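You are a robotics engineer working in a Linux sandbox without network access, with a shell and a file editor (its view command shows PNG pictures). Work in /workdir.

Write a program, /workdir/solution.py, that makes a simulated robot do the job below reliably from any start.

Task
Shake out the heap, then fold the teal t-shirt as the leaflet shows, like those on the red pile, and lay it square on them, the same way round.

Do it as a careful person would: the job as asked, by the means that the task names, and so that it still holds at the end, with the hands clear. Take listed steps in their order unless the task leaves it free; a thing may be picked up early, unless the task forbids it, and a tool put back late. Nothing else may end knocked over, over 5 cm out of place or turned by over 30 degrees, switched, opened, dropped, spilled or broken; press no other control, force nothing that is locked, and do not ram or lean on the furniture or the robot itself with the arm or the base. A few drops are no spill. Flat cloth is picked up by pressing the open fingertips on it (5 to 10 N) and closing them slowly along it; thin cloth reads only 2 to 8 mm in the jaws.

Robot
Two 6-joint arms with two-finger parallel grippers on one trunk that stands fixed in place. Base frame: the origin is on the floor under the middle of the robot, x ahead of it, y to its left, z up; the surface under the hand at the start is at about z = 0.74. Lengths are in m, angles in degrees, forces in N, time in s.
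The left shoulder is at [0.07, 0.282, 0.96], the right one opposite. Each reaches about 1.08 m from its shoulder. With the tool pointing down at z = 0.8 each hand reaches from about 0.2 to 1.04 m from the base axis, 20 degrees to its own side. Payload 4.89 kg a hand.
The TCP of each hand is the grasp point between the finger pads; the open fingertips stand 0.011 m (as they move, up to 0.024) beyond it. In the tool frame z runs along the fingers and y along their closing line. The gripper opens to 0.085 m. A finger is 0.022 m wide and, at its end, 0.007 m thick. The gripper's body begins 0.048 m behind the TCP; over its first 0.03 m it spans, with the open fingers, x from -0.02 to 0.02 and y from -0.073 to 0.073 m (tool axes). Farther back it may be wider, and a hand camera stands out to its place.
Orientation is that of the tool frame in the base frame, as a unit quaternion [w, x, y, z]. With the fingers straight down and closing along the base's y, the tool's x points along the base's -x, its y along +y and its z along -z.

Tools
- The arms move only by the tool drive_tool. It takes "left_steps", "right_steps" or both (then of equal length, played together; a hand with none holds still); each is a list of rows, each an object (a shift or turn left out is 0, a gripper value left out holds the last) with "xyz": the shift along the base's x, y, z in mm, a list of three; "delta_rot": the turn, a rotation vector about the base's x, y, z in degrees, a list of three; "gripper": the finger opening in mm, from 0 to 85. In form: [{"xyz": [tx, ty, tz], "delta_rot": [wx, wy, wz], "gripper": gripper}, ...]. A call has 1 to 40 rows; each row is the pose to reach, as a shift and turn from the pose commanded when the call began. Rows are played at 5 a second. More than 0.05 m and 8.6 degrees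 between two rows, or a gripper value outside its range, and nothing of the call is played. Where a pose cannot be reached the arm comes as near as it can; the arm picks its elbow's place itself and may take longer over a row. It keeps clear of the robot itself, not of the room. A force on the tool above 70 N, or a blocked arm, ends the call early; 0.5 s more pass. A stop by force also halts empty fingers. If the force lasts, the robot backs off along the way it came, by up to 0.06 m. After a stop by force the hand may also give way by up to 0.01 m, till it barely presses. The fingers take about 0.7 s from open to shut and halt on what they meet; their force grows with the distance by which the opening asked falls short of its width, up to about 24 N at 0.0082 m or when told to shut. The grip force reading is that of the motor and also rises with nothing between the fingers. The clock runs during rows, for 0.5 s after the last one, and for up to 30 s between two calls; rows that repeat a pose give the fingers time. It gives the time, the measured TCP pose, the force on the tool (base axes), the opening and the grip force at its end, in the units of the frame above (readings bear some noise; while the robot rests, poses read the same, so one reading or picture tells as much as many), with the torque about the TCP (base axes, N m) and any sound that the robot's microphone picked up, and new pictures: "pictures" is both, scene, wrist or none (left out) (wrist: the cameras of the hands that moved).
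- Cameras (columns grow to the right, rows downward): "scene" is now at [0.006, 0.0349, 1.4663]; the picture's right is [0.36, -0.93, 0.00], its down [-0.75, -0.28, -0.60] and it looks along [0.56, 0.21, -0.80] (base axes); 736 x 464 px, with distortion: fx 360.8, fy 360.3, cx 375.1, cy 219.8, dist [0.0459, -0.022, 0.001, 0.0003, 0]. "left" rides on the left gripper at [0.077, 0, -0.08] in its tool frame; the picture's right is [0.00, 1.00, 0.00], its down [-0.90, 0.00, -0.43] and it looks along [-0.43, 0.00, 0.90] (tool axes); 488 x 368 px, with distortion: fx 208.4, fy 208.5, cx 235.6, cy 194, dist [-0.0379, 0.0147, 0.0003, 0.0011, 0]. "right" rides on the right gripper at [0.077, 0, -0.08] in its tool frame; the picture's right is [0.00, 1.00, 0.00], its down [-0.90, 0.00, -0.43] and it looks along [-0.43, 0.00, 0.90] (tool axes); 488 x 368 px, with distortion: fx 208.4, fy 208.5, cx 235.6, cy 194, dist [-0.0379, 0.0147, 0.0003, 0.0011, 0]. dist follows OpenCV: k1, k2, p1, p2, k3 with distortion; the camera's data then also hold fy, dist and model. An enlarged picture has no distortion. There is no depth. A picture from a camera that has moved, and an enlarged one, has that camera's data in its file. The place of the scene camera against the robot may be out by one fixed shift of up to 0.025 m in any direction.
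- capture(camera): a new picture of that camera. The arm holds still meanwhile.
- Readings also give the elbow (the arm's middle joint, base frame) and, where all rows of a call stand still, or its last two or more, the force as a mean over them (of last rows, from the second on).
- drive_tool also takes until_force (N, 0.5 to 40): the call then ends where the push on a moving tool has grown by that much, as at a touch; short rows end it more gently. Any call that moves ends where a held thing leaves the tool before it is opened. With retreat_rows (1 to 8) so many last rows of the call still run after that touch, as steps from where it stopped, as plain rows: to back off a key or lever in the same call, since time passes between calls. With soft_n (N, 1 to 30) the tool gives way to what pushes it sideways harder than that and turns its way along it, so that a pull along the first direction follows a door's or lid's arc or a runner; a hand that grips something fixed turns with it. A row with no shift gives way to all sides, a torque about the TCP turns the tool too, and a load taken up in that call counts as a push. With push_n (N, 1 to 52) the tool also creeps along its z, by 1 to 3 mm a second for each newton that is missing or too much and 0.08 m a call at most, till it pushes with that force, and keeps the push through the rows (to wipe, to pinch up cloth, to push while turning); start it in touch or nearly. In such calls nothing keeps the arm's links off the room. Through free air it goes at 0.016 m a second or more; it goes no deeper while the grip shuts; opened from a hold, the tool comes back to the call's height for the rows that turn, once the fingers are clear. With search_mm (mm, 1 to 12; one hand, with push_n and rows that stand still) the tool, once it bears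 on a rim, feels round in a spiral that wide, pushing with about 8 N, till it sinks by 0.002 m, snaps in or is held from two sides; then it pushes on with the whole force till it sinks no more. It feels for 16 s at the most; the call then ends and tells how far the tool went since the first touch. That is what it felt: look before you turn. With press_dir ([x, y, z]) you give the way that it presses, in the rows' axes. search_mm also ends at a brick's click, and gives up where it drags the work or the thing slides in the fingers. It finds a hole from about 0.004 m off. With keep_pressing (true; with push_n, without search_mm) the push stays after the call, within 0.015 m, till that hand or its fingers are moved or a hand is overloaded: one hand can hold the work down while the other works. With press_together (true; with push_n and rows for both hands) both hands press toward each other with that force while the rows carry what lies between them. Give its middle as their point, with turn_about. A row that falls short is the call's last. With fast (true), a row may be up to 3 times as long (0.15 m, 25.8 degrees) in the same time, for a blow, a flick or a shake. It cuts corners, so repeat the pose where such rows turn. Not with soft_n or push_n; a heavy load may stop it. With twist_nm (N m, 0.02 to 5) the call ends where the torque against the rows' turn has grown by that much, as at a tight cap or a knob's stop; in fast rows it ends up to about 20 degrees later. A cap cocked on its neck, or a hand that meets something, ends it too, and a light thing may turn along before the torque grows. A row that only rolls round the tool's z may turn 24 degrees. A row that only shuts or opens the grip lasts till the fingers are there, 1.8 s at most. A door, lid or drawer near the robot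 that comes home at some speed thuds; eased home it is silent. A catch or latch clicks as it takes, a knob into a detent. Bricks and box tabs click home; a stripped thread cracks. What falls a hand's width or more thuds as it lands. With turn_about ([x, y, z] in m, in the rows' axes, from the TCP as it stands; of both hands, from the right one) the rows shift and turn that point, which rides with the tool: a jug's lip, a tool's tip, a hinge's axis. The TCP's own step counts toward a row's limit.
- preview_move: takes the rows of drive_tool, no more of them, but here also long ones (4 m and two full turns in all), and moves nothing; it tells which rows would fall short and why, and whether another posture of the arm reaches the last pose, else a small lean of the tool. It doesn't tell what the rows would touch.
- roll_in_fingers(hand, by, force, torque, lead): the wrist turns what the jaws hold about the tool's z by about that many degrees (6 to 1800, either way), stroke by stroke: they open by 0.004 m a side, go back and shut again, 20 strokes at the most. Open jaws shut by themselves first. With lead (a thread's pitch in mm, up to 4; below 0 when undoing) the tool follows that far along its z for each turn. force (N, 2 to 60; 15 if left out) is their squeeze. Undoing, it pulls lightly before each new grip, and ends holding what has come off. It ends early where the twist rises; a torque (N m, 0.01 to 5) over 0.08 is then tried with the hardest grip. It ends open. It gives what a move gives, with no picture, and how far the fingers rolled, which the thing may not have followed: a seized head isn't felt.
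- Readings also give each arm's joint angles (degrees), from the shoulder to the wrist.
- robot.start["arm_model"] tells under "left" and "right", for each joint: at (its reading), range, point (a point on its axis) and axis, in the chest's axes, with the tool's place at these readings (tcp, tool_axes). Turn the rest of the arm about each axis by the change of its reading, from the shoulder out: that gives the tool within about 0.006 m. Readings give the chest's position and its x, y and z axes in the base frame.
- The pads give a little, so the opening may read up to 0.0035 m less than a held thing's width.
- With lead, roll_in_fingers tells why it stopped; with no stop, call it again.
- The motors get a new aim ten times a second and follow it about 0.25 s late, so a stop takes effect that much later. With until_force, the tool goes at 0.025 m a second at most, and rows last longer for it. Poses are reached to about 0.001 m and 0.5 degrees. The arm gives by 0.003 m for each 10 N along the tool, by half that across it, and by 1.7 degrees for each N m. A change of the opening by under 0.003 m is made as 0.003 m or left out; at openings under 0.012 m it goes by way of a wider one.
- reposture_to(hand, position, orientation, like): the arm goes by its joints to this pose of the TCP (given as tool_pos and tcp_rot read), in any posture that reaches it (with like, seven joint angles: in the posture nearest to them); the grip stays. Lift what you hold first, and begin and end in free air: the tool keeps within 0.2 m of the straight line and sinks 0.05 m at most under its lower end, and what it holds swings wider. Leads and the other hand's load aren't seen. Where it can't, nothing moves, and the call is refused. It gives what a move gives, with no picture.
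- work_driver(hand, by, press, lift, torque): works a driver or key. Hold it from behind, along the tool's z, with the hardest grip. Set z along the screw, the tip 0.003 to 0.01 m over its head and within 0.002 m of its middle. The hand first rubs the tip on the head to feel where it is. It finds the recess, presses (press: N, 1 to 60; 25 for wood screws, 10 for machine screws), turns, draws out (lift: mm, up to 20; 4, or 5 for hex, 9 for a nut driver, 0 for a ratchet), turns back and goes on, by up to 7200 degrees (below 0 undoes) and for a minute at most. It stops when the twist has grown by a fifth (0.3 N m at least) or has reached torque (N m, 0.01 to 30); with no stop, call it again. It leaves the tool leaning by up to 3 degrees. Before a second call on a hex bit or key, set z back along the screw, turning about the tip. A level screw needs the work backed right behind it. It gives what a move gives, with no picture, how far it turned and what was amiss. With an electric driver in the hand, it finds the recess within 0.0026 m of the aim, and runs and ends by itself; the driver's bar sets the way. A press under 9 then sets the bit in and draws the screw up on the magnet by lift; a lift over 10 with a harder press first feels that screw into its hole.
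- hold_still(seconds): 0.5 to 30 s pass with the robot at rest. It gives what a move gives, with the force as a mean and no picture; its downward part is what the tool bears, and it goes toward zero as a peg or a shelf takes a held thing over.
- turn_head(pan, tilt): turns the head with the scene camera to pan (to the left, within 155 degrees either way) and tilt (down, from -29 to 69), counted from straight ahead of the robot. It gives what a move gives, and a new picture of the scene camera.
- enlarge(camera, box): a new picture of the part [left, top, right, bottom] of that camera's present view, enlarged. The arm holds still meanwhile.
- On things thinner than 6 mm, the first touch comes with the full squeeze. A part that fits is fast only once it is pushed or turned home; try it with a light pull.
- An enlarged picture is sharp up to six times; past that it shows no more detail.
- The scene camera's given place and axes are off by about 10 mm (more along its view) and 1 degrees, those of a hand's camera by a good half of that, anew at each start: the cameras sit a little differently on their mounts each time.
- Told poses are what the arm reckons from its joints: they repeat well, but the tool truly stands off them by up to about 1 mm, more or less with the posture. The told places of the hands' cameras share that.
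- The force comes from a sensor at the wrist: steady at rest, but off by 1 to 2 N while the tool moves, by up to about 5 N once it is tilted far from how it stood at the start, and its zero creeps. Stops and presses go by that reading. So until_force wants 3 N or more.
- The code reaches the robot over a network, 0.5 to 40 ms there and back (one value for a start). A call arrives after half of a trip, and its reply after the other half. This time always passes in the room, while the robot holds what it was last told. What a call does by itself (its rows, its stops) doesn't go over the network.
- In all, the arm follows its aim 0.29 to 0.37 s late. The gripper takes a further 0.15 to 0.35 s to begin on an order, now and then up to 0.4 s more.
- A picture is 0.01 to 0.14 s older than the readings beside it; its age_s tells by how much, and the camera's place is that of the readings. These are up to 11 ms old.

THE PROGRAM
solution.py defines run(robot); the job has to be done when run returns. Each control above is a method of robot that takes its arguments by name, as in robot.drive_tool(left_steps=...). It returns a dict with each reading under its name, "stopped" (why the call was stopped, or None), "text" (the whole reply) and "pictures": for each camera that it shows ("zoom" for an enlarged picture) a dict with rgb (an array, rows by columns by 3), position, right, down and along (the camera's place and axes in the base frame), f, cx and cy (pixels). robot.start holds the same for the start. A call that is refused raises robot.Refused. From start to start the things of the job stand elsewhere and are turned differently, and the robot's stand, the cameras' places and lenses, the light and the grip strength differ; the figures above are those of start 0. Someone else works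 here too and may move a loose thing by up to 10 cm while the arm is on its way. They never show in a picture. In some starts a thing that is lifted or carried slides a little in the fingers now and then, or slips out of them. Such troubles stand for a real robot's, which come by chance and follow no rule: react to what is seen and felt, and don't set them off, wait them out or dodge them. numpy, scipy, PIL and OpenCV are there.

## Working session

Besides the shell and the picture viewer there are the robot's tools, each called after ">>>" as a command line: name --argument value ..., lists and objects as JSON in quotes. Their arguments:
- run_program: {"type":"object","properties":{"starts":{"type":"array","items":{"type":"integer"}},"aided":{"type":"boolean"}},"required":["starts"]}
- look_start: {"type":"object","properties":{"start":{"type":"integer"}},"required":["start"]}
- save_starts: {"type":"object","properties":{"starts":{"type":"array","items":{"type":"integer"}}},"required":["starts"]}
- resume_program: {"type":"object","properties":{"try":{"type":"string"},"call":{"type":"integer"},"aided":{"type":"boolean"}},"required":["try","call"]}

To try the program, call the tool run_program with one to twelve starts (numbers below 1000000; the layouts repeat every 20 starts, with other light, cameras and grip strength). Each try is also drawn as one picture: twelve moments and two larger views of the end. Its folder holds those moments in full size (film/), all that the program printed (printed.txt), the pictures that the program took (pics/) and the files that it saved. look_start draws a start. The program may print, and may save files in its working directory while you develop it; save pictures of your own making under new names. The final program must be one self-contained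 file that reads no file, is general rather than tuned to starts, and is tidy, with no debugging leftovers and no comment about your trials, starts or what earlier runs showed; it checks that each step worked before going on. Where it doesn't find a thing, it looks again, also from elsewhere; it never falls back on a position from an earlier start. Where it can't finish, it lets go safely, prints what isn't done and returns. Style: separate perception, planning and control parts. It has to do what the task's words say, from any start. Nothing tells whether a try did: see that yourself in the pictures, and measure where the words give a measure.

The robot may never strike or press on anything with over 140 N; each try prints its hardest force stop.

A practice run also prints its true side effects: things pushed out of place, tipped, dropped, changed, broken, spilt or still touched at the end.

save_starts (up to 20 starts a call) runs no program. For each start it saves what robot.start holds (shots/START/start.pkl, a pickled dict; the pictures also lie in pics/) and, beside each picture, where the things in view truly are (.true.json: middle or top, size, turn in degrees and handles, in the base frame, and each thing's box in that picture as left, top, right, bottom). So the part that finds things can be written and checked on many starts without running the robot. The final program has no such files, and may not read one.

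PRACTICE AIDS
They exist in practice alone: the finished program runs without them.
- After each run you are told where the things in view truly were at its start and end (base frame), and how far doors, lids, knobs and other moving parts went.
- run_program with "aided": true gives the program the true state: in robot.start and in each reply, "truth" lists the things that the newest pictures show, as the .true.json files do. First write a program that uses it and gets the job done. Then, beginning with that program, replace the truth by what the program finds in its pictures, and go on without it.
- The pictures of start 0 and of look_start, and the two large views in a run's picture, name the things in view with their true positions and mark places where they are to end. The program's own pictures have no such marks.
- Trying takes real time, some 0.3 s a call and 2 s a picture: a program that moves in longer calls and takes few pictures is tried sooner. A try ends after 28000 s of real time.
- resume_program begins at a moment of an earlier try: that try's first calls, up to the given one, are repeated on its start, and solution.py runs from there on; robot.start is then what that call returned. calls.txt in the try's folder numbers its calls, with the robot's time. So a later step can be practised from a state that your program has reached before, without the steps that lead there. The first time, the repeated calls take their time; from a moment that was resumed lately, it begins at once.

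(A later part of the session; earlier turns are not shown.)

```bash
cd /workdir && cat src/a_head.py src/b_camera.py && cat dev/wrap.py
```

```text
"""Shake out a teal t-shirt, fold it as the leaflet shows and lay it on the red pile."""
import itertools
import math
from dataclasses import dataclass, replace
from functools import cached_property

import cv2
import numpy as np
from scipy import ndimage, optimize, spatial
from scipy.spatial.transform import Rotation

HANDS = ("left", "right")
TABLE_Z = 0.74
TIP = 0.024  # from the TCP to the ends of nearly shut fingers
UP = np.array([0.0, 0.0, 1.0])


class Trouble(Exception):
    """The job cannot go on; the text says why."""


class Spoiled(Trouble):
    """A step went wrong in a way that starting afresh can mend."""


# ---------------------------------------------------------------- geometry

def unit(v):
    v = np.asarray(v, float)
    return v / np.linalg.norm(v)


def azimuth(v):
    return math.degrees(math.atan2(v[1], v[0]))


def heading(angle):
    return np.array([math.cos(math.radians(angle)), math.sin(math.radians(angle))])


def left_of(v):
    return np.array([-v[1], v[0]])


def wrap(angle, centre=0.0, period=360.0):
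    return (angle - centre + period / 2) % period - period / 2 + centre


def at_height(xy, z):
    return np.array([xy[0], xy[1], z], float)


def middle_of(points):
    return (points.min(0) + points.max(0)) / 2


def outside(outline, xy):
    """How far a point lies outside an outline; below zero within it."""
    if len(outline) < 3:
        return math.inf
    return -cv2.pointPolygonTest(outline.astype(np.float32), (float(xy[0]), float(xy[1])), True)


def attitude(yaw=0.0, lean=0.0, toward=0.0):
    """Fingers down, turned by yaw, then the wrist leant by `lean` toward an azimuth."""
    tilt = Rotation.from_rotvec(math.radians(lean) * at_height(left_of(heading(toward)), 0))
    return tilt * Rotation.from_euler("z", yaw, degrees=True) * Rotation.from_quat([0, 1, 0, 0])


@dataclass(frozen=True)
class Frame:
    """A place and a heading on the table; u runs along the heading and v to its left."""
    origin: np.ndarray
    angle: float

    def turn(self, uv):
        u = heading(self.angle)
        return np.asarray(uv, float) @ np.array([u, left_of(u)])

    def world(self, uv):
        return self.origin + self.turn(uv)

    def local(self, xy):
        u = heading(self.angle)
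        return (np.asarray(xy, float)[..., :2] - self.origin) @ np.array([u, left_of(u)]).T


def mean_frame(frames):
    return Frame(np.mean([f.origin for f in frames], 0), azimuth(sum(heading(f.angle) for f in frames)))


@dataclass(frozen=True)
class Pose:
    """Where the fingertips are and how the tool stands; `grip` is an opening in mm or None."""
    tip: np.ndarray
    rot: Rotation
    grip: float = None

    @property
    def tcp(self):
        return self.tip - self.rot.apply([0, 0, TIP])

    def moved(self, shift, grip=None):
        return Pose(self.tip + np.asarray(shift, float), self.rot, grip)


# ---------------------------------------------------------------- perception: cameras

class View:
    """One picture with its camera, set right by a mount error (shift and rotation vector)."""

    def __init__(self, picture, error=np.zeros(6)):
        self.picture = picture
        self.rgb = picture["rgb"]
        self.position = np.asarray(picture["position"], float) + error[:3]
        axes = np.array([picture[key] for key in ("right", "down", "along")], float)
        self.axes = Rotation.from_rotvec(error[3:]).apply(axes)
        self.focal = np.array([picture["f"], picture.get("fy", picture["f"])], float)
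        self.centre = np.array([picture["cx"], picture["cy"]], float)
        self.dist = np.asarray(picture.get("dist", np.zeros(5)), float)

    def project(self, points):
        d = (np.asarray(points, float) - self.position) @ self.axes.T
        depth = np.maximum(d[..., 2], 1e-3)
        x, y = np.clip(d[..., 0] / depth, -1.6, 1.6), np.clip(d[..., 1] / depth, -1.6, 1.6)
        k1, k2, p1, p2, k3 = self.dist
        r2 = x * x + y * y
        gain = 1 + r2 * (k1 + r2 * (k2 + r2 * k3))
        bent = np.stack([x * gain + 2 * p1 * x * y + p2 * (r2 + 2 * x * x),
                         y * gain + p1 * (r2 + 2 * y * y) + 2 * p2 * x * y], -1)
        return self.centre + self.focal * bent

    def rays(self, pixels):
        flat = ((np.asarray(pixels, float) - self.centre) / self.focal).reshape(-1, 1, 2)
        flat = cv2.undistortPoints(flat, np.eye(3), self.dist)[:, 0]
        return np.c_[flat, np.ones(len(flat))] @ self.axes

    def on_plane(self, pixels, z):
        rays = self.rays(pixels)
        return (self.position + rays * ((z - self.position[2]) / rays[:, 2:]))[:, :2]

    def box_around(self, points):
        pixels = self.project(points)
        size = np.array(self.rgb.shape[1::-1]) - 1
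        low = np.clip(pixels.min(0), 0, size - 24)
        high = np.clip(pixels.max(0), low + 24, size)
        return [int(v) for v in (*low, *high)]


def fingertip_corners(pose):
    """The corners of the end of two shut fingers."""
    return pose.tip + pose.rot.apply([[x, y, z] for x in (-0.011, 0.011)
                                      for y in (-0.0065, 0.0065) for z in (-0.008, 0)])


def tip_marks(pixels, along):
    """How far an outline reaches along a direction, and its middle across it."""
    across = pixels @ left_of(along)
    return np.array([(pixels @ along).max(), (across.min() + across.max()) / 2])


def find_fingertip(view, pose):
    """The direction of the shut black fingers in a picture and their tip's marks, or None."""
    tip, back = view.project([pose.tip, pose.tip - pose.rot.apply([0, 0, 0.01])])
    along, per_cm = unit(tip - back), np.linalg.norm(tip - back)
    rgb = cv2.GaussianBlur(view.rgb, (0, 0), 1.0).astype(float)
    bright, chroma = rgb.max(2), np.ptp(rgb, axis=2)
    dark = (bright < 0.58 * np.percentile(bright, 70)) & (chroma < 0.32 * bright + 6)
    dark = ndimage.binary_opening(ndimage.binary_closing(dark, iterations=2), iterations=2)
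    labels, count = ndimage.label(dark)
    if not count:
        return None
    pixels = np.argwhere(labels == 1 + np.argmax(np.bincount(labels.ravel())[1:]))[:, ::-1].astype(float)
    pixels = pixels[np.linalg.norm(pixels - tip, axis=1) < 7 * per_cm]
    if len(pixels) < per_cm ** 2:
        return None
    depth = (pixels @ along).max() - pixels @ along
    end = pixels[depth < np.ptp(view.project(fingertip_corners(pose)) @ along)]
    width = np.ptp(end @ left_of(along))
    expected = np.ptp(view.project(fingertip_corners(pose)) @ left_of(along))
    return (along, tip_marks(end, along)) if 0.7 < width / expected < 1.35 else None


def fit_mount_error(sightings):
    """The camera error that explains (picture, pose, direction, marks) of fingertips."""
    def misses(error, chosen):
        out = []
        for picture, pose, along, marks in chosen:
            view = View(picture, error)
            per_mm = view.focal[0] * 0.001 / np.linalg.norm(pose.tip - view.position)
            out.append((tip_marks(view.project(fingertip_corners(pose)), along) - marks) / per_mm)
        return np.ravel(out)

    def solve(chosen):
        return optimize.least_squares(
            lambda error: np.r_[error[:3] / 0.02, error[3:] / math.radians(1.0), misses(error, chosen)],
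            np.zeros(6), x_scale=0.01)

    best = solve(sightings)
    while len(sightings) > 3 and np.abs(misses(best.x, sightings)).max() > 1.5:
        subsets = [sightings[:k] + sightings[k + 1:] for k in range(len(sightings))]
        best, sightings = min(((solve(subset), subset) for subset in subsets), key=lambda found: found[0].cost)
    return best.x


# ---- development only: tracing
class TimeUp(BaseException): pass
def _trace(cls,name,before=None,after=None):
    f=getattr(cls,name)
    def g(self,*a,**k):
        log('>',name,*[x for x in a if isinstance(x,(int,float,str))])
        if before: before(self,*a,**k)
        try: r=f(self,*a,**k)
        except Trouble as e: log('!!',name,e); raise
        if after: after(self,r,*a,**k)
        return r
    setattr(cls,name,g)
_STAGE=['heap']
def _stage(n): return lambda *a,**k:_STAGE.__setitem__(0,n)
def _looked(s,o,*a,**k):
    small=_STAGE[0] in('packet','twist'); snap(_STAGE[0],s.view,middle_of(o),0.16 if small else 0.33,0.75 if small else 0.743); log('  area %.3f'%area_of(o),middle_of(o),'print %.3f'%print_share(s.view))
_trace(Job,'look',after=_looked)
_trace(Job,'survey',after=lambda s,r:log('  cal',s.eyes.error*1000,s.scene.table,'pile left',s.scene.pile[:,1].max(),'leaflet left',s.scene.leaflet[:,1].max(initial=-1),'ridge',s.scene.leaflet_face[11]))
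for n,t in(('find_two_ends','trail'),('lay_by_corners','spread'),('lay_by_hem','flat'),('fold_side','side'),('draw_right','slid'),('fold_hem','packet'),('swing_round','twist'),('let_go','heap')): _trace(Job,n,before=_stage(t))
_trace(Job,'step')
_fp=fit_pattern
def fit_pattern(o,f,a):
    r=_fp(o,f,a); log('  fit',f,'misfit %.4f tucked %s'%(r.misfit,r.tucked),r.frame.origin,round(r.frame.angle,1)); return r
_trace(Job,'as_packet',after=lambda s,b,o:log('  ',fit_box(o,s.heading),'beyond %.3f'%fit_box(o,s.heading).beyond(o),'crease %.3f'%crease_share(s.view,fit_box(o,s.heading)),bool(b)))
_trace(Job,'hang',after=lambda s,r,x,depth,*a:(log('  span',r),snap('curtain',s.eyes.around([over((x,spread_line(s.scene)+d),h) for d in(-.3,.3) for h in(0,depth+.12)]))))
_trace(Job,'scoop_up',after=lambda s,r,b:(log('  ',r),snap('held',s.eyes.around([over(c,0.02) for c in replace(b,length=.3,width=.34).corners()]))))
_trace(Job,'measure',after=lambda s,r,spot,mask,h:(snap('end' if mask is teal_mask else 'pile',s.view,spot,0.16,TABLE_Z+h),log('  ',[fit_box(o,collar_heading(o) if mask is red_mask else s.pile.frame.angle) for o in r],print_share(s.view)),mask is teal_mask and log('  POINTS',[collar_points(o,s.pile.frame) for o in r],'EXT',(np.mean([[s.pile.frame.local(o).min(0),s.pile.frame.local(o).max(0)] for o in r],0).T.ravel()*1000).round())))
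def _pile_view(s,tag,h=0.06):
    v=s.eyes.around([over(c,z) for c in replace(s.pile,length=.27,width=.24).corners() for z in(0.03,h)]); snap(tag,v); t=s.arms.robot.teal()
    if t: log('  ONPILE',tag,'box',(s.pile.frame.local(np.array(t['corners']))*1000).round().tolist(),'neck',(s.pile.frame.local(np.array(t['neck']))*1000).round(),'hem',(s.pile.frame.local(np.array(t['own_corners'][:2]))*1000).round().tolist(),'top',t['top_z'])
_trace(Job,'slip_out',before=lambda s:_pile_view(s,'laid'),after=lambda s,r:_pile_view(s,'slipped'))
_trace(Job,'inspect',before=lambda s,p:(_pile_view(s,'endhead'),log('  PILE',s.pile)))
_fh=Job.fold_hem
def _fold_hem(s,x):
    global SLOW
    SLOW=globals().get('HEM_SLOW',())
    try: _fh(s,x)
    finally: SLOW=()
Job.fold_hem=_fold_hem
_tp=Job.turn_onto_pile
def _once(s,p):
    try: _tp(s,p)
    except Spoiled as e:
        log('!! turn',e)
        if ONCE: raise TimeUp()
        raise
Job.turn_onto_pile=_once
_run=run
def run(robot):
    robot=Spy(robot); k=layout(robot); V=dict(COMMON,**VAR.get(k,{})); log(k,V); robot.cap=V.pop('cap',1e9); globals().update(V)
    try: _run(robot)
    except TimeUp: log('TIME UP')
    except Exception:
        import traceback; log(traceback.format_exc())
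    log('END')
```

```bash
cd /workdir && cat src/c_perceive.py
```

```text
# ---------------------------------------------------------------- perception: things on the table

# The t-shirt's pattern: u from the hem to the collar, v to the left.
HALF_PATTERN = {"hem": (0.0, 0.166), "armpit": (0.259, 0.166), "cuff": (0.247, 0.207),
                "tip": (0.335, 0.26), "shoulder": (0.41, 0.135), "neck": (0.448, 0.055),
                "nape": (0.433, 0.025)}
FOLD_V = 0.09  # half the width of the folded shirt
LEAFLET_DEPTH, LEAFLET_HEIGHT = 0.14, 0.265  # from its front foot to its ridge
# The wall behind the table and the shelf on it, with a margin: (before the table's far edge, height).
WALL_PROFILE = [(0.04, TABLE_Z), (0.04, 1.39), (0.23, 1.47), (0.23, 1.9)]


def pattern(folded=()):
    """The outline's corners by (name, side), with the sides in `folded` (+1 left, -1 right) turned in."""
    def half(side):
        points = dict(HALF_PATTERN)
        if side in folded:
            points = {"hem": (0.0, FOLD_V), "armpit": (0.259, FOLD_V), "shoulder": (0.43, FOLD_V),
                      "neck": points["neck"], "nape": points["nape"]}
        return [((name, side), np.array([u, side * v])) for name, (u, v) in points.items()]

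    return dict(half(-1) + half(1)[::-1])


def resample(polygon, step=0.003):
    ring = np.vstack([polygon, polygon[:1]])
    run = np.r_[0, np.cumsum(np.linalg.norm(np.diff(ring, axis=0), axis=1))]
    at = np.arange(0, run[-1], step)
    return np.c_[np.interp(at, run, ring[:, 0]), np.interp(at, run, ring[:, 1])]


def area_of(polygon):
    return cv2.contourArea(np.asarray(polygon, np.float32))


def smooth_rgb(view):
    return [channel.astype(float) for channel in cv2.split(cv2.GaussianBlur(view.rgb, (0, 0), 0.8))]


def teal_mask(view):
    r, g, b = smooth_rgb(view)
    bluish = (g > 1.12 * r + 3) & (b > 0.95 * r) & (b < 1.25 * g)
    if not bluish.any():
        return bluish
    return bluish & (b < 1.13 * np.percentile(b[bluish] / g[bluish], 40) * g + 2)


def red_mask(view):
    r, g, b = smooth_rgb(view)
    return (r > 1.6 * g + 4) & (b > 0.62 * g) & (r > 1.5 * b)


def blobs(view, mask, z, least_area):
    """The outlines of a mask's patches on the level plane z, largest first."""
    mask = ndimage.binary_opening(mask, iterations=1)
    contours = cv2.findContours(mask.astype(np.uint8), cv2.RETR_EXTERNAL, cv2.CHAIN_APPROX_NONE)[0]
    outlines = [view.on_plane(c[:, 0], z) for c in contours
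                if len(c) > 20 and (view.rays(c[:, 0])[:, 2] < -0.15).all()]
    outlines = sorted((o for o in outlines if area_of(o) > least_area), key=area_of, reverse=True)
    return [resample(o) for o in outlines]


def print_share(view):
    """The share of the largest teal patch in a picture that is white print."""
    labels, count = ndimage.label(ndimage.binary_opening(teal_mask(view)))
    if not count:
        return 0.0
    patch = ndimage.binary_fill_holes(labels == 1 + np.argmax(np.bincount(labels.ravel())[1:]))
    inside = ndimage.binary_erosion(patch, iterations=6)
    if not inside.any():
        return 0.0
    r, g, b = smooth_rgb(view)
    dimmest = np.minimum(np.minimum(r, g), b)
    white = inside & (dimmest > 1.8 * np.median(dimmest[inside]) + 12) & (dimmest > 0.62 * np.maximum(r, g))
    return white.sum() / inside.sum()


class TopView:
    """A picture redrawn on a grid over the plane of the table."""
    step = 0.004
    xs, ys = np.arange(0.08, 1.2, step), np.arange(-1.0, 0.9, step)

    def __init__(self, view):
        self.grid = np.stack(np.meshgrid(self.xs, self.ys, indexing="ij"), -1)
        pixels = view.project(np.dstack([self.grid, np.full(self.grid.shape[:2], TABLE_Z)])).astype(np.float32)
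        top = cv2.remap(cv2.GaussianBlur(view.rgb, (0, 0), 0.7), pixels[..., 0], pixels[..., 1],
                        cv2.INTER_LINEAR, borderMode=cv2.BORDER_REPLICATE).astype(float) + 4
        r, g, b = np.moveaxis(top, 2, 0)
        self.colour = np.dstack([np.log(top.mean(2)), 3 * np.log(r / b), 5 * np.log(r / g)])
        self.cloth = ndimage.binary_dilation((g > 1.05 * r) & (g > 0.9 * b) | (r > 1.6 * g), iterations=5)

    def edge(self, axis, along, search):
        """The first long straight step in colour on a search along x (axis 0) or y (axis 1)."""
        values, others = (self.xs, self.ys) if axis == 0 else (self.ys, self.xs)
        change = np.linalg.norm(np.roll(self.colour, 2, axis) - np.roll(self.colour, -2, axis), axis=2)
        change = np.ma.masked_array(change, self.cloth).swapaxes(0, axis)
        profile = np.ma.median(change[:, slice(*np.searchsorted(others, along))], axis=1).filled(0)
        order = np.arange(*np.searchsorted(values, sorted(search)))[::1 if search[0] < search[1] else -1]
        first = np.argmax(profile[order] > 0.5 * min(profile[order].max(), 0.7))
        return values[order[first + np.argmax(profile[order[first:first + 3]])]]


@dataclass
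class Table:
    near: float
    far: float
    left: float
    width: float = 1.2

    def margin(self, xy):
        """How far points lie inside the table's edges."""
        x, y = np.asarray(xy, float)[..., 0], np.asarray(xy, float)[..., 1]
        return np.min([x - self.near, self.far - x, self.left - y, y - self.left + self.width], axis=0)


def find_table(view):
    top = TopView(view)
    near = top.edge(0, (-0.3, 0.3), (0.5, 0.1))
    far = top.edge(0, (0.0, 0.35), (near + 0.45, 1.18))
    return Table(near, far, top.edge(1, (near + 0.1, far - 0.05), (0.3, 0.88)))


def find_leaflet(view, table):
    """The outline of the part of the table that the pale leaflet covers or hides."""
    top = TopView(view)
    x, y = top.grid[..., 0], top.grid[..., 1]
    searched = (table.margin(top.grid) > 0.02) & (x > table.near + 0.2) & (y > -0.6)
    wood = np.median(top.colour[searched & ~top.cloth, 1])
    pale = searched & (top.colour[..., 1] < wood - 0.5) & (top.colour[..., 2] > -0.4)
    labels, count = ndimage.label(ndimage.binary_opening(pale, iterations=2))
    sizes = np.bincount(labels[x > table.near + 0.45], minlength=count + 1)[1:]
    if not count or sizes.max() * top.step ** 2 < 0.01:
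        return np.zeros((0, 2))
    points = top.grid[labels == 1 + np.argmax(sizes)]
    return resample(points[spatial.ConvexHull(points).vertices], 0.01)


@dataclass
class Scene:
    """The table, and the outlines of what stands on it besides the shirt."""
    table: Table
    leaflet: np.ndarray
    pile: np.ndarray

    @cached_property
    def leaflet_face(self):
        """Points on the leaflet's front, which leans back from its foot."""
        if len(self.leaflet) < 3:
            return np.array([[self.table.far + 1, 0, 0]])
        left, right = (self.leaflet[np.argmin(self.leaflet @ [1, slant])] for slant in (-0.5, 0.5))
        slope = at_height(LEAFLET_DEPTH * left_of(unit(right - left)), LEAFLET_HEIGHT)
        return np.array([at_height(foot, TABLE_Z) + share * slope
                         for foot in np.linspace(left, right, 22) for share in np.linspace(0, 1, 12)])

    @cached_property
    def obstacles(self):
        """Points on what stands higher than the pile: the leaflet, the wall and its shelf."""
        profile = np.vstack([np.linspace(a, b, 16) for a, b in zip(WALL_PROFILE, WALL_PROFILE[1:])])
        wall = [(self.table.far - before, y, z) for before, z in profile for y in np.arange(-0.9, 0.9, 0.04)]
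        return np.vstack([self.leaflet_face, wall])

    def left_of_things(self, pile_gap, leaflet_gap):
        """The y from which on the table is free by these gaps."""
        return max(self.pile[:, 1].max() + pile_gap, self.leaflet[:, 1].max(initial=-1.0) + leaflet_gap)


def find_pile(view, table):
    found = [o for o in blobs(view, red_mask(view), TABLE_Z + 0.02, 0.001) if table.margin(o.mean(0)) > 0.02]
    return found[0] if found else None


def find_shirt(view, scene, z):
    """The outline of the largest teal patch on the table that is not printed on the leaflet, or None."""
    found = [o for o in blobs(view, teal_mask(view), z, 0.004)
             if scene.table.margin(o.mean(0)) > -0.02 and outside(scene.leaflet, o.mean(0)) > 0]
    return found[0] if found else None


@dataclass
class Fit:
    """The pattern laid over an outline: as a whole (frame) and corner by corner."""
    outline: np.ndarray
    frame: Frame
    corners: dict
    misfit: float  # the gap between outline and rigid pattern that 97 % of the body stays under
    tucked: list   # the sides, not yet folded in, whose sleeve does not lie spread out


def rigid_fit(source, target):
    a, b = source - source.mean(0), target - target.mean(0)
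    angle = math.degrees(math.atan2((a[:, 0] * b[:, 1] - a[:, 1] * b[:, 0]).sum(), (a * b).sum()))
    return Frame(target.mean(0) - Frame(np.zeros(2), angle).world(source.mean(0)), angle)


def fit_pattern(outline, folded, angles):
    """Fits the pattern with these sides folded to an outline, trying each of the given headings."""
    shape = pattern(folded)
    corners = np.array(list(shape.values()))
    model = resample(corners)
    model_tree, outline_tree = spatial.cKDTree(model), spatial.cKDTree(outline)
    best = None
    for angle in angles:
        frame = Frame(outline.mean(0) - Frame(np.zeros(2), angle).world(model.mean(0)), angle)
        for _ in range(25):
            gap_out, to_model = model_tree.query(frame.local(outline))
            gap_in, to_outline = outline_tree.query(frame.world(model))
            gaps = np.r_[gap_out, gap_in]
            close = gaps < max(0.004, 3 * np.median(gaps))
            frame = rigid_fit(np.vstack([model[to_model], model])[close],
                              np.vstack([outline, outline[to_outline]])[close])
        score = np.minimum(gaps, 0.03).mean()
        if best is None or score < best[0]:
            best = (score, frame, gaps)
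    _, frame, gaps = best
    u, v = np.vstack([frame.local(outline), model]).T
    sleeves = (u > 0.2) & (np.abs(v) > 0.14) & ~np.isin(np.sign(v), folded)
    bent = bend_to_outline(frame.world(corners), outline)
    tucked = [side for side in (1, -1) if gaps[sleeves & (side * v > 0)].max(initial=0) > 0.03]
    return Fit(outline, frame, dict(zip(shape, bent)), np.percentile(gaps[~sleeves], 97), tucked)


def bend_to_outline(rigid, outline):
    """Lets a polygon's corners give way until its sides lie on the outline."""
    count = len(rigid)
    following = (np.arange(count) + 1) % count
    sides = np.kron(np.eye(count)[following] - np.eye(count), np.eye(2))
    corners, rows = rigid, np.arange(len(outline))
    for reach in (0.03, 0.02, 0.012, 0.008, 0.008):
        edges = corners[following] - corners
        share = np.clip(((outline[:, None] - corners) * edges).sum(2) / (edges ** 2).sum(1), 0, 1)
        gaps = np.linalg.norm(corners + share[..., None] * edges - outline[:, None], axis=2)
        k = gaps.argmin(1)
        normals = edges[k][:, ::-1] * [1, -1] / np.linalg.norm(edges[k], axis=1)[:, None]
        weight = (gaps[rows, k] < reach)[:, None]
        data = np.zeros((len(outline), count, 2))
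        data[rows, k] = normals * (1 - share[rows, k])[:, None]
        data[rows, following[k]] = normals * share[rows, k][:, None]
        matrix = np.vstack([data.reshape(len(outline), -1) * weight, 0.3 * sides, 0.02 * np.eye(2 * count)])
        wanted = np.r_[(normals * outline * weight).sum(1), 0.3 * sides @ rigid.ravel(), 0.02 * rigid.ravel()]
        corners = np.linalg.lstsq(matrix, wanted, rcond=None)[0].reshape(-1, 2)
    return corners


def find_hem(outline):
    """The frame of a hem that lies free, with both side seams square to it, or None."""
    polygon = cv2.approxPolyDP(outline.astype(np.float32), 0.014, True)[:, 0].astype(float)
    for start, end in zip(polygon, np.roll(polygon, -1, axis=0)):
        if not 0.2 < np.linalg.norm(end - start) < 0.37:
            continue
        middle = (start + end) / 2
        inward = left_of(end - start) * np.sign(left_of(end - start) @ (outline.mean(0) - middle))
        frame = Frame(middle, azimuth(inward))
        u, v = frame.local(outline).T
        along = (np.abs(u) < 0.03) & (np.abs(v) < 0.1)
        slope, offset = np.polyfit(v[along], u[along], 1)
        frame = Frame(frame.world([offset, 0]), frame.angle - math.degrees(math.atan(slope)))
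        u, v = frame.local(outline).T
        seams = [v[(u > 0.045) & (u < 0.14) & (side * v > 0)] for side in (1, -1)]
        if u.min() < -0.025 or min(map(len, seams)) < 20 or max(map(np.std, seams)) > 0.008:
            continue
        left, right = map(np.median, seams)
        if abs(left - right - 2 * HALF_PATTERN["hem"][1]) < 0.035:
            return Frame(frame.world([0, (left + right) / 2]), frame.angle)
    return None


def is_stitched(view, outline):
    """For each point of an outline, whether a faint line runs just inside it, as a hem's stitches do."""
    edge = ndimage.gaussian_filter1d(outline, 3, axis=0, mode="wrap")
    along = np.roll(edge, -3, axis=0) - np.roll(edge, 3, axis=0)
    inward = along[:, ::-1] * [-1, 1] / np.linalg.norm(along, axis=1)[:, None]
    inward *= np.sign(cv2.contourArea(edge.astype(np.float32), True))
    points = edge[:, None] + np.arange(0.004, 0.025, 0.001)[:, None] * inward[:, None]
    pixels = view.project(np.dstack([points, np.full(points.shape[:2], TABLE_Z + 0.003)])).astype(np.float32)
    green = cv2.remap(view.rgb[..., 1].astype(np.float32) + 1, pixels[..., 0], pixels[..., 1], cv2.INTER_LINEAR,
                      borderMode=cv2.BORDER_REPLICATE)
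    green = ndimage.gaussian_filter(green, (2.5, 0.7), mode=("wrap", "nearest"))
    contrast = (np.minimum(green[:, :-8], green[:, 8:]) / green[:, 4:-4] - 1).max(1)
    return (contrast > 0.022) & (contrast < 0.1)


def find_hem_corner(view, outline):
    """A large square corner with stitches along one side, as a frame that heads along those, or None."""
    stitched = is_stitched(view, outline)
    bulge = np.linalg.norm(2 * outline - np.roll(outline, 20, axis=0) - np.roll(outline, -20, axis=0), axis=1)
    best = (0.3, None)
    for k in np.flatnonzero(bulge == ndimage.maximum_filter1d(bulge, 41, mode="wrap")):
        arms = [(k + way * np.arange(8, 48)) % len(outline) for way in (-1, 1)]
        sides = np.array([outline[arm[-1]] - outline[arm[0]] for arm in arms])
        lengths = np.linalg.norm(sides, axis=1)
        square = abs(sides[0] @ sides[1]) < 0.5 * lengths.prod()
        if lengths.min() < 0.1 or not square or outside(outline, outline[k] + 0.2 * sides.sum(0)) > 0:
            continue
        seen = [stitched[arm[:28]].mean() for arm in arms]
        if np.ptp(seen) > best[0]:
            best = (np.ptp(seen), Frame(outline[k], azimuth(sides[np.argmax(seen)])))
    return best[1]


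@dataclass
class Box:
    """A folded shirt's rectangle; its frame lies in the middle and heads for the collar."""
    frame: Frame
    length: float
    width: float

    def beyond(self, points):
        """How far the farthest of some points lies outside the rectangle."""
        return (np.abs(self.frame.local(points)) - [self.length / 2, self.width / 2]).max()

    def corners(self):
        return self.frame.world(np.array([[1, 1], [1, -1], [-1, -1], [-1, 1]]) * [self.length / 2, self.width / 2])


def fit_box(outline, angle):
    """The rectangle whose sides lie on an outline's, with a heading near the given one."""
    def sides_at(trial):
        frame = Frame(outline.mean(0), trial)
        uv = frame.local(outline)
        off, half = uv - middle_of(uv), np.ptp(uv, axis=0) / 2
        middle = np.abs(off) < 0.7 * half
        groups = [uv[middle[:, 1] & (off[:, 0] < 0), 0], uv[middle[:, 0] & (off[:, 1] < 0), 1],
                  uv[middle[:, 0] & (off[:, 1] > 0), 1]]
        if min(len(g) for g in groups) < 3:
            return math.inf, frame, (*uv.min(0), *uv.max(0)[::-1])
        rough = sum(np.abs(g - np.median(g)).sum() for g in groups) / sum(len(g) for g in groups)
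        return rough, frame, (*(np.median(g) for g in groups), np.percentile(uv[:, 0], 98))

    _, frame, (back, right, left, front) = min((sides_at(angle + d) for d in np.arange(-25, 25.1, 0.5)),
                                               key=lambda found: found[0])
    middle = frame.world([(back + front) / 2, (right + left) / 2])
    return Box(Frame(middle, frame.angle), front - back, left - right)


def collar_heading(outline):
    """Of a folded shirt's four sides, the collar's is the one that is scalloped."""
    angle = cv2.minAreaRect(outline.astype(np.float32))[2]

    def scallop(trial):
        uv = Frame(outline.mean(0), trial).local(outline)
        uv = uv - middle_of(uv)
        front = uv[uv[:, 0] > 0]
        return front[:, 0].max() - np.median(front[np.abs(front[:, 1]) < 0.025, 0]) + 0.2 * np.ptp(uv[:, 0])

    return wrap(max((angle + 90 * k for k in range(4)), key=scallop))



def collar_points(outline, frame):
    """How far to the left the collar's left and right points lie on a folded shirt with this frame."""
    u, v = frame.local(outline).T
    across = np.arange(-0.1, 0.1, 0.002)
    front = np.array([u[np.abs(v - at) < 0.002].max(initial=0.0) for at in across])
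    merit = 1.5 * front - ndimage.grey_opening(front, size=17)
    return np.array([across[np.argmax(merit - (np.abs(side * across - 0.043) > 0.036))] for side in (1, -1)])


def crease_share(view, packet):
    """The share of a folded shirt's top, short of its collar end, that lies in dark creases."""
    uv = np.stack(np.meshgrid(np.arange(0.025 - packet.length / 2, packet.length / 2 - 0.075, 0.001),
                              np.arange(0.02 - packet.width / 2, packet.width / 2 - 0.02, 0.001)), -1)
    pixels = view.project(np.dstack([packet.frame.world(uv), np.full(uv.shape[:2], TABLE_Z + 0.025)])).astype(np.float32)
    green = cv2.remap(view.rgb[..., 1].astype(np.float32), pixels[..., 0], pixels[..., 1], cv2.INTER_LINEAR)
    green = ndimage.gaussian_filter(green, 1.0)
    return np.mean(green < 0.75 * ndimage.grey_closing(green, size=15))
```

```bash
cd /workdir && cat src/d_plan.py
```

```text
# ---------------------------------------------------------------- planning: what the arms can do

SIDE = {"left": 1, "right": -1}
ARM_BASE = {hand: np.array([0.06, 0.42 * side]) for hand, side in SIDE.items()}
SHOULDER_Z = 0.96
HAND_CAMERA = np.array([0.077, 0.0, -0.08])  # in the tool frame
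LEAST_STRETCH, FULL_STRETCH = 0.156, 0.806
ARM_CLEARANCE = 0.072  # from the middle of the wrist's links to an obstacle
HOVER = 0.08
REST = {hand: Pose(np.array([0.55, 0.29 * side, 1.2]), attitude()) for hand, side in SIDE.items()}
ASIDE = {hand: Pose(np.array([0.35, 0.7 * side, 1.2]), attitude()) for hand, side in SIDE.items()}
SHOW_FINGERS = [((0.62, 0.36, 0.91), (0.38, -0.30, 0.91)), ((0.38, 0.34, 0.91), (0.36, -0.08, 0.91)),
                ((0.56, 0.34, 1.12), (0.60, 0.05, 0.91))]


def other(hand):
    return HANDS[1 - HANDS.index(hand)]


def over(xy, height):
    return at_height(xy, TABLE_Z + height)


def together(steps):
    """Turns a list of {hand: pose} into one way for each hand."""
    return {hand: [step[hand] for step in steps] for hand in steps[0]}


def wrist_links(hand, pose):
    """The middles of an arm's last links, from the fourth joint on, and the heading of its plane."""
    along = pose.rot.apply([0, 0, 1])
    wrist = pose.tcp - 0.242 * along
    reach = wrist[:2] - ARM_BASE[hand]
    out = heading(azimuth(reach) + SIDE[hand] * math.degrees(math.asin(min(1.0, 0.134 / np.hypot(*reach)))))
    fourth = wrist - 0.1 * unit(np.cross(along, at_height(left_of(out), 0)))
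    aside = SIDE[hand] * at_height(left_of(out), 0)
    return np.array([fourth, fourth + 0.09 * aside, fourth + 0.15 * aside, wrist, pose.tcp - 0.12 * along]), out


def stretch(hand, pose):
    """How far an arm has to stretch between its second and fourth joints for a pose."""
    links, out = wrist_links(hand, pose)
    return math.hypot((links[0, :2] - ARM_BASE[hand]) @ out, links[0, 2] - SHOULDER_Z)


def clearance(hand, pose, obstacle):
    return spatial.distance.cdist(wrist_links(hand, pose)[0], obstacle).min(initial=math.inf)


def shoulder_gap(poses):
    """How far the left hand's camera is from the right arm's shoulder."""
    shoulder = ARM_BASE["right"] + 0.15 * left_of(wrist_links("right", poses["right"])[1])
    camera = poses["left"].tcp + poses["left"].rot.apply(HAND_CAMERA)
    return np.linalg.norm(camera - at_height(shoulder, SHOULDER_Z))


def within_reach(hand, pose, obstacle):
    """The same fingertips, with the wrist leant as little as the arm's reach and the room for it take."""
    directions = (azimuth(ARM_BASE[hand] - pose.tip[:2]), 180, 135, 90)
    for lean, toward in itertools.product(range(0, 61, 2), directions):
        leant = replace(pose, rot=attitude(0, lean, toward) * attitude().inv() * pose.rot)
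        if stretch(hand, leant) < FULL_STRETCH and clearance(hand, leant, obstacle) > ARM_CLEARANCE:
            return leant
    raise Spoiled("a place was out of reach")


def way_to_rest(hand, pose, rest):
    """Up and away, unwinding the wrist the way it was wound."""
    yaw = wrap(azimuth(pose.rot.apply([-1, 0, 0])), azimuth(pose.tip[:2] - ARM_BASE[hand]))
    between = at_height(0.7 * pose.tip + 0.3 * rest.tip, max(1.03, pose.tip[2]))
    return [Pose(between, attitude(yaw / 2)), rest]


def showing_pose(hand, spot, eye):
    """Shut fingers at a spot, turned so that the head camera sees their tips from the side."""
    ray = spot - eye
    steep = math.degrees(math.atan2(np.hypot(*ray[:2]), -ray[2]))
    return Pose(spot, attitude(azimuth(ray) - 90 * SIDE[hand], max(0.0, 60 - steep), azimuth(ray)), 0)


def viewing_pose(spot, yaw):
    """The hand camera right above a spot and looking down on it."""
    rot = attitude(yaw, 14, yaw)
    return Pose(at_height(spot, 1.13) - rot.apply(HAND_CAMERA - TIP * UP), rot, 85)


@dataclass
class Grasp:
    """A pinch at the cloth's edge: a point of the edge, the way out of the cloth, and the jaws."""
    edge: np.ndarray
    outward: np.ndarray
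    about: float = 0.0  # of the two yaws that shut the jaws along `outward`, the one nearer to this
    width: float = 0.030
    rim: float = 0.006  # cloth left under the outer fingertip

    @property
    def yaw(self):
        return wrap(azimuth(self.outward) - 90, self.about, 180)

    @property
    def spot(self):
        return self.edge - self.outward * (self.rim + self.width / 2)

    @property
    def held(self):
        """The point of the cloth that comes under the inner fingertip."""
        return self.edge - self.outward * (self.rim + self.width)

    def pose(self, height):
        return Pose(over(self.spot, height), attitude(self.yaw), self.width * 1000)

    def is_free(self, hand, scene, tried):
        """Whether the hand can get at the spot, and has not just failed there."""
        return (LEAST_STRETCH < stretch(hand, self.pose(0)) < FULL_STRETCH and scene.table.margin(self.edge) > 0
                and clearance(hand, self.pose(0), scene.obstacles) > ARM_CLEARANCE - 0.015
                and outside(scene.leaflet, self.spot) > 0.07 and outside(scene.pile, self.spot) > 0.025
                and all(np.linalg.norm(self.spot - spot) > 0.02 for spot in tried))


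# ---------------------------------------------------------------- planning: shaking out

SHIRT_LENGTH = HALF_PATTERN["neck"][0]
SHIRT_DIAGONAL = 0.53
HEM_HOLD = 0.14
HEM_DEPTH = SHIRT_LENGTH - 0.02  # how deep the shirt hangs from its hem
DRAG = 0.04


def corner_grasp(hand, outline, merit, scene, tried, yaw=0):
    """A pinch at the point of an outline with the most merit that the hand can get at, or None."""
    for tip in outline[np.argsort(-merit)[:len(outline) // 2]]:
        nearby = outline[np.linalg.norm(outline - tip, axis=1) < 0.04].mean(0)
        if np.linalg.norm(tip - nearby) < 0.002 or outside(outline, nearby) > 0:
            continue
        grasp = Grasp(tip, unit(tip - nearby), azimuth(tip - ARM_BASE[hand]) / 2 - SIDE[hand] * yaw, 0.036, 0.010)
        if grasp.is_free(hand, scene, tried):
            return grasp
    return None


def far_end(hand, outline, point, scene, tried):
    return corner_grasp(hand, outline, np.linalg.norm(outline - point[:2], axis=1), scene, tried)


def two_corners(outline, scene, tried):
    """Pinches at the corner that stands out farthest from the robot and at the end opposite it, or None."""
    aside = outline[:, 1] - middle_of(outline)[1]
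    merit = outline[:, 0] + 0.5 * np.abs(aside)
    hand = "left" if aside[np.argmax(merit)] > 0 else "right"
    first = corner_grasp(hand, outline, merit, scene, tried)
    second = first and far_end(other(hand), outline, first.edge, scene, tried)
    if not second or (first.spot - second.spot)[1] * SIDE[hand] < 0.15:
        return None
    return {hand: first, other(hand): second}


def hem_corners(outline, corner, scene, tried):
    """Pinches at a corner of the hem and at where the hem must end, or None."""
    ends = sorted(corner.world([[0, 0], [2 * HALF_PATTERN["hem"][1] + 0.02, 0]]), key=lambda xy: -xy[1])
    grasps = {hand: corner_grasp(hand, outline, -np.linalg.norm(outline - end, axis=1), scene, tried, 60)
              for hand, end in zip(HANDS, ends)}
    if all(grasps.values()):
        gap = grasps["left"].spot - grasps["right"].spot
        if gap[1] > 0.05 and 0.2 < np.linalg.norm(gap) < 0.34:
            return grasps
    return None


def hem_grasps(hem, apart, **jaws):
    """Two pinches on a hem, `apart` to either side of its middle, with the hand cameras outward."""
    across = left_of(heading(wrap(hem.angle, 0, 180)))
    return {hand: Grasp(hem.origin + side * apart * across, -heading(hem.angle), -90 * side, **jaws)
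            for hand, side in SIDE.items()}


def spread_line(scene):
    """The y at which the spread shirt lies clear of the pile and the leaflet."""
    return min(max(scene.left_of_things(0.285, 0.25), 0.05), scene.table.left - 0.28)


def near_end(scene):
    """The x at which the spread shirt begins."""
    return max(scene.table.near + 0.035, 0.29)


def hem_line(scene, onward):
    """The x at which the hem is let go after a lay away from the robot (onward 1) or toward it (-1)."""
    if onward > 0:
        ridge = scene.leaflet_face[np.argmax(scene.leaflet_face @ [0, 1, 1])]
        nearest = max(scene.table.near, 0.2) + HEM_DEPTH + DRAG
        return max(nearest, min(near_end(scene) + HEM_DEPTH, ridge[0] - 0.07))
    base_x, base_y = ARM_BASE["left"]
    clear_of_base = base_x + math.sqrt(max(0.0, 0.27 ** 2 - (base_y - spread_line(scene) - HEM_HOLD) ** 2))
    return max(near_end(scene) + 0.02, clear_of_base + 0.045)


def trail_way(scene):
    """Lifts the shirt by one point, then lays it down in a long trail across the table."""
    x = max(scene.table.near + 0.24, 0.45)
    end = min(max(scene.left_of_things(0.04, -1.0), -0.14) + SHIRT_DIAGONAL + 0.03, scene.table.left - 0.07)
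    return [Pose(over((x, end - back * SHIRT_DIAGONAL), rise * SHIRT_DIAGONAL + 0.03), attitude())
            for back, rise in ((0.96, 1.05), (0.94, 0.9), (0.47, 0.37), (0.0, 0.0))]


def curtain(x, y, height, span, yaw):
    """Both hands side by side, `span` apart; each is turned outward by `yaw`."""
    return {hand: Pose(over((x, y + side * span / 2), height), attitude(-yaw * side)) for hand, side in SIDE.items()}


def lay_steps(start, end, y, depth, span, yaw):
    """Lets cloth that hangs `depth` deep touch down at x = start and draws it out to x = end."""
    return [curtain(start + share * (end - start), y, rise * depth + 0.022, span, yaw)
            for share, rise in ((0.0, 1.02), (0.14, 0.87), (0.55, 0.38), (0.93, 0.02), (1.0, 0.0))]


def hem_lay_ways(x, onward, span, scene):
    """Rests the sleeves on the shirt's back first, so that they come on top when it is laid on its front."""
    y, end = spread_line(scene), hem_line(scene, onward)
    back = [curtain(x + onward * ahead, y, rise * HEM_DEPTH + 0.022, span, 90)
            for ahead, rise in ((0.14, 1.02), (-0.14, 0.4), (-0.16, 0.75))]
    return together(back), together(lay_steps(end - onward * (HEM_DEPTH + DRAG), end, y, HEM_DEPTH, span, 90))


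def stroke_way(start, end, yaw, heights):
    """Shut fingers pass just over the cloth, which lays down whatever stands up."""
    places = [(start, 0.06), (start, heights[0]), (end, heights[1]), (end + 0.01 * unit(end - start), 0.07)]
    return [Pose(over(xy, height), attitude(yaw), 0) for xy, height in places]


# ---------------------------------------------------------------- planning: folding

FOLD_U = 0.205
HEM_APART, HEM_JAWS = 0.074, dict(width=0.03, rim=0.006)
FOLD_ARC = [(0.15, 0.30, 0.0), (0.35, 0.62, 0.2), (0.5, 0.75, 0.45), (0.7, 0.60, 0.7), (0.88, 0.30, 0.9), (1.0, 0.0, 1.0)]
FOLDING_Y = 0.10  # both hands reach the left side of a shirt that lies no farther left
CUFF_STROKE = (0.018, 0.014)
HEM_STROKE = (0.022, 0.017)


def right_side(angle):
    """The side (+1 its left, -1 its right) that a shirt with this heading has on the robot's right."""
    return -1 if abs(wrap(angle)) < 90 else 1


def folding_shift(shirt, scene):
    """How to draw the shirt once its right side is folded in, or None.

    That brings the other side into both hands' reach, and unrolls a sleeve that lies tucked under it.
    """
    x, y = shirt.frame.world([SHIRT_LENGTH / 2, 0])
    goal = max(scene.left_of_things(0.13, 0.15), FOLDING_Y - (0.16 if shirt.tucked else 0.04))
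    if y < max(goal + 0.02, goal if shirt.tucked else FOLDING_Y):
        return None
    return np.array([min(0.0, near_end(scene) + SHIRT_LENGTH / 2 - x), goal - y])


@dataclass
class Flap:
    """A pinched part of the shirt and the line that it is folded over."""
    grasp: Grasp
    line: Frame  # heads across the fold line, the way the flap goes
    short: float  # what the bend and the pinch take up
    lean: float
    height: float

    def mirrored(self, xy):
        return self.line.world(self.line.local(xy) * [-1, 1])

    @property
    def outward(self):
        return self.mirrored(self.grasp.edge + self.grasp.outward) - self.mirrored(self.grasp.edge)

    @property
    def turn(self):
        return wrap(azimuth(self.outward) - azimuth(self.grasp.outward), 0, 180)

    def way(self):
        """Over the fold line in an arc; the jaws turn to the mirror image of their line."""
        radius = -self.line.local(self.grasp.held)[0]
        travel = self.line.turn([2 * radius - self.short, 0])
        return [Pose(over(self.grasp.spot + travel * share, rise * radius + self.height * share),
                     attitude(self.grasp.yaw + self.turn * share, self.lean * tilt, azimuth(self.outward)), 0)
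                for share, rise, tilt in FOLD_ARC]

    def stroke(self, heights):
        edge = self.mirrored(self.grasp.edge)
        return stroke_way(edge - 0.07 * self.outward, edge + 0.005 * self.outward, self.grasp.yaw + self.turn, heights)


def cuff_grasp(shirt, side):
    """A pinch where the outline crosses the sleeve's middle line."""
    sleeve = Frame(shirt.frame.world([0.34, 0.15 * side]), shirt.frame.angle + 113 * side)
    out, aside = sleeve.local(shirt.outline).T
    k = np.argmin(np.abs(aside) + (out < -0.05))
    along = unit(np.subtract(*shirt.outline.take([k + 8, k - 8], axis=0, mode="wrap")))
    return Grasp(shirt.outline[k], left_of(along) * np.sign(left_of(along) @ heading(sleeve.angle)))


def side_flaps(shirt, side):
    """The cuff's and the hem corner's flap by hand; the hand on that side takes the farther one."""
    line = Frame(shirt.frame.world([0, side * FOLD_V]), shirt.frame.angle - 90 * side)
    corner = shirt.corners["hem", side] + shirt.frame.turn([0.016, 0])
    sleeve = Flap(cuff_grasp(shirt, side), line, 0.014, 25, 0.02)
    hem = Flap(Grasp(corner, shirt.frame.turn([0, side])), line, 0.006, 15, 0.02)
    own = "left" if shirt.frame.turn([0, side])[1] > 0 else "right"
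    sleeve_hand = own if sleeve.grasp.edge[0] > hem.grasp.edge[0] else other(own)
    return {sleeve_hand: sleeve, other(sleeve_hand): hem}


def hem_flaps(strip):
    hem = Frame((strip.corners["hem", 1] + strip.corners["hem", -1]) / 2, strip.frame.angle)
    line = Frame(strip.frame.world([FOLD_U, 0]), strip.frame.angle)
    return {hand: Flap(grasp, line, 0.004, 8, 0.026) for hand, grasp in hem_grasps(hem, HEM_APART, **HEM_JAWS).items()}


def release_way(pose, onward):
    """Strokes on over the tab that was held, so that it falls flat."""
    return [pose.moved(at_height(reach * onward, rise)) for reach, rise in ((0.02, 0.006), (0.045, 0.016), (0.045, 0.06))]


# ---------------------------------------------------------------- planning: turning over

PILE_HEIGHT = 0.042
PACKET_SIZE = (0.225, 0.188)
SCOOP_LEAN, SCOOP_SKEW, SCOOP_OPENING, SCOOP_DEPTH = 54.0, 15.0, 0.042, 0.006
SCOOP_U = 0.16  # from the packet's folded end
LAY_HEIGHT, LAY_SKEW = 0.02, 10.0
LAY_END = 0.11
RELEASE_OPENING = 22
COLLAR_POINTS = np.array([0.047, -0.047])
SMOOTHING = [(0.078, 1.1), (0.025, 0.6)]
SMOOTHING_HEIGHT = 0.017


def turning_angle(y):
    """The packet's heading at which both wrists are farthest from their limits."""
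    return 180.5 + 115 * y


def turning_place(scene):
    """Where the packet has room on both sides, with its collar toward the robot."""
    y = max(scene.left_of_things(0.2, 0.16), 0.03)
    return Frame(np.array([max(0.555, scene.table.near + 0.2), y]), turning_angle(y))


def is_placed(packet, scene):
    goal = turning_place(scene)
    return abs(wrap(goal.angle - packet.frame.angle)) < 8 and np.linalg.norm(goal.origin - packet.frame.origin) < 0.025


def side_hold(frame, hand, u, v, height, roll, toward):
    """Fingers that point in from a packet's side and are rolled about themselves: 0 before the turn, 180 after."""
    side = SIDE[hand]
    return Pose(over(frame.world([u, side * v]), height),
                attitude(frame.angle - side * (180 - roll), SCOOP_LEAN, frame.angle + side * toward), 0)


@dataclass
class Scoop:
    """A grip on a packet's side by its faces: the lower finger slides under it along the table."""
    packet: Box
    hand: str

    @property
    def frame(self):
        """Lies on the folded end and heads away from the collar."""
        return Frame(self.packet.frame.world([-self.packet.length / 2, 0]), wrap(self.packet.frame.angle - 180))

    def pose(self, inside, height):
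        """The pose with the lower fingertip `inside` the edge and `height` over the table."""
        side, middle = SIDE[self.hand], self.packet.frame
        skew = SCOOP_SKEW + side * wrap(turning_angle(middle.origin[1]) - middle.angle)
        edge = side_hold(self.frame, self.hand, -SCOOP_U, self.packet.width / 2, height, skew, 90 + skew)
        inward = at_height(-heading(self.frame.angle + side * (90 + skew)), 0)
        up = inward * math.cos(math.radians(SCOOP_LEAN)) + UP * math.sin(math.radians(SCOOP_LEAN))
        shorter = edge.rot.apply([0, 0, 0.013 * (SCOOP_OPENING / 0.085) ** 2.2])
        return edge.moved(inward * inside + up * (SCOOP_OPENING / 2 + 0.007) + shorter, SCOOP_OPENING * 1000)

    def approach(self):
        angle, side = self.frame.angle, SIDE[self.hand]
        halfway = attitude(angle - 90 * side, SCOOP_LEAN / 2, angle + 90 * side)
        return [replace(self.pose(-0.03, 0.16), rot=halfway), self.pose(-0.015, 0.06)]


@dataclass
class Hold:
    """The packet between both hands: half their distance, and how deep it hangs from them."""
    half: float
    depth: float

    def poses(self, frame, u, height, roll, toward):
        return {hand: side_hold(frame, hand, u, self.half, height, roll, toward) for hand in HANDS}

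    def lift(self, frame):
        """Raises the collar end until the packet hangs."""
        d, skew = self.depth + 0.01, SCOOP_SKEW
        steps = [(-0.88 * d, 0.38 * d, skew + 15, 90 + 0.8 * skew), (-0.66 * d, 0.75 * d, skew + 35, 90 + 0.5 * skew),
                 (-0.46 * d, 1.05 * d, 70, 90), (-0.46 * d, d + PILE_HEIGHT + 0.05, 90, 90)]
        return together([self.poses(frame, *step) for step in steps])

    def touching(self, frame, toward, above=0.0):
        """The folded end hangs down on the pile's."""
        return self.poses(frame, 0.04 - LAY_END, PILE_HEIGHT + self.depth - 0.005 + above, 185, toward)

    def carry_and_lay(self, pile):
        """The way to over the pile, and the way on which the packet rolls down toward the pile's collar."""
        toward = next((toward for toward in (75, 65, 55) if shoulder_gap(self.touching(pile.frame, toward)) > 0.12), 50)
        beside = Frame(pile.frame.world([0.03, 0.2]), pile.frame.angle)
        end = self.depth - LAY_END
        steps = [(0.065 - LAY_END, PILE_HEIGHT + self.depth - 0.025, 180, toward + 3),
                 (end - 0.022, PILE_HEIGHT + LAY_HEIGHT + 0.025, 180 - LAY_SKEW, 90 - LAY_SKEW),
                 (end, PILE_HEIGHT + LAY_HEIGHT, 180 - LAY_SKEW, 90 - LAY_SKEW)]
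        return (together([self.touching(frame, toward, 0.02) for frame in (beside, pile.frame)]),
                together([self.touching(pile.frame, toward), *(self.poses(pile.frame, *step) for step in steps)]))


def smoothing_ways(pile, points):
    """Fingertips on the shoulders, then on the chest, draw the front so that the collar's points come to their places."""
    ways = {hand: [] for hand in HANDS}
    for hand, point, goal in zip(HANDS, points, COLLAR_POINTS):
        start, travel = np.clip(SIDE[hand] * point + 0.015, 0.04, 0.07), np.clip(SIDE[hand] * (goal - point), -0.025, 0.025)
        for u, share in SMOOTHING:
            end = start + share * travel
            ways[hand] += [side_hold(pile.frame, hand, u, v, PILE_HEIGHT + SMOOTHING_HEIGHT + rise, 180, 90)
                           for v, rise in ((start, 0.045), (start, 0), (start, 0), (end, 0), (end, 0), (end, 0.045))]
    return ways
```

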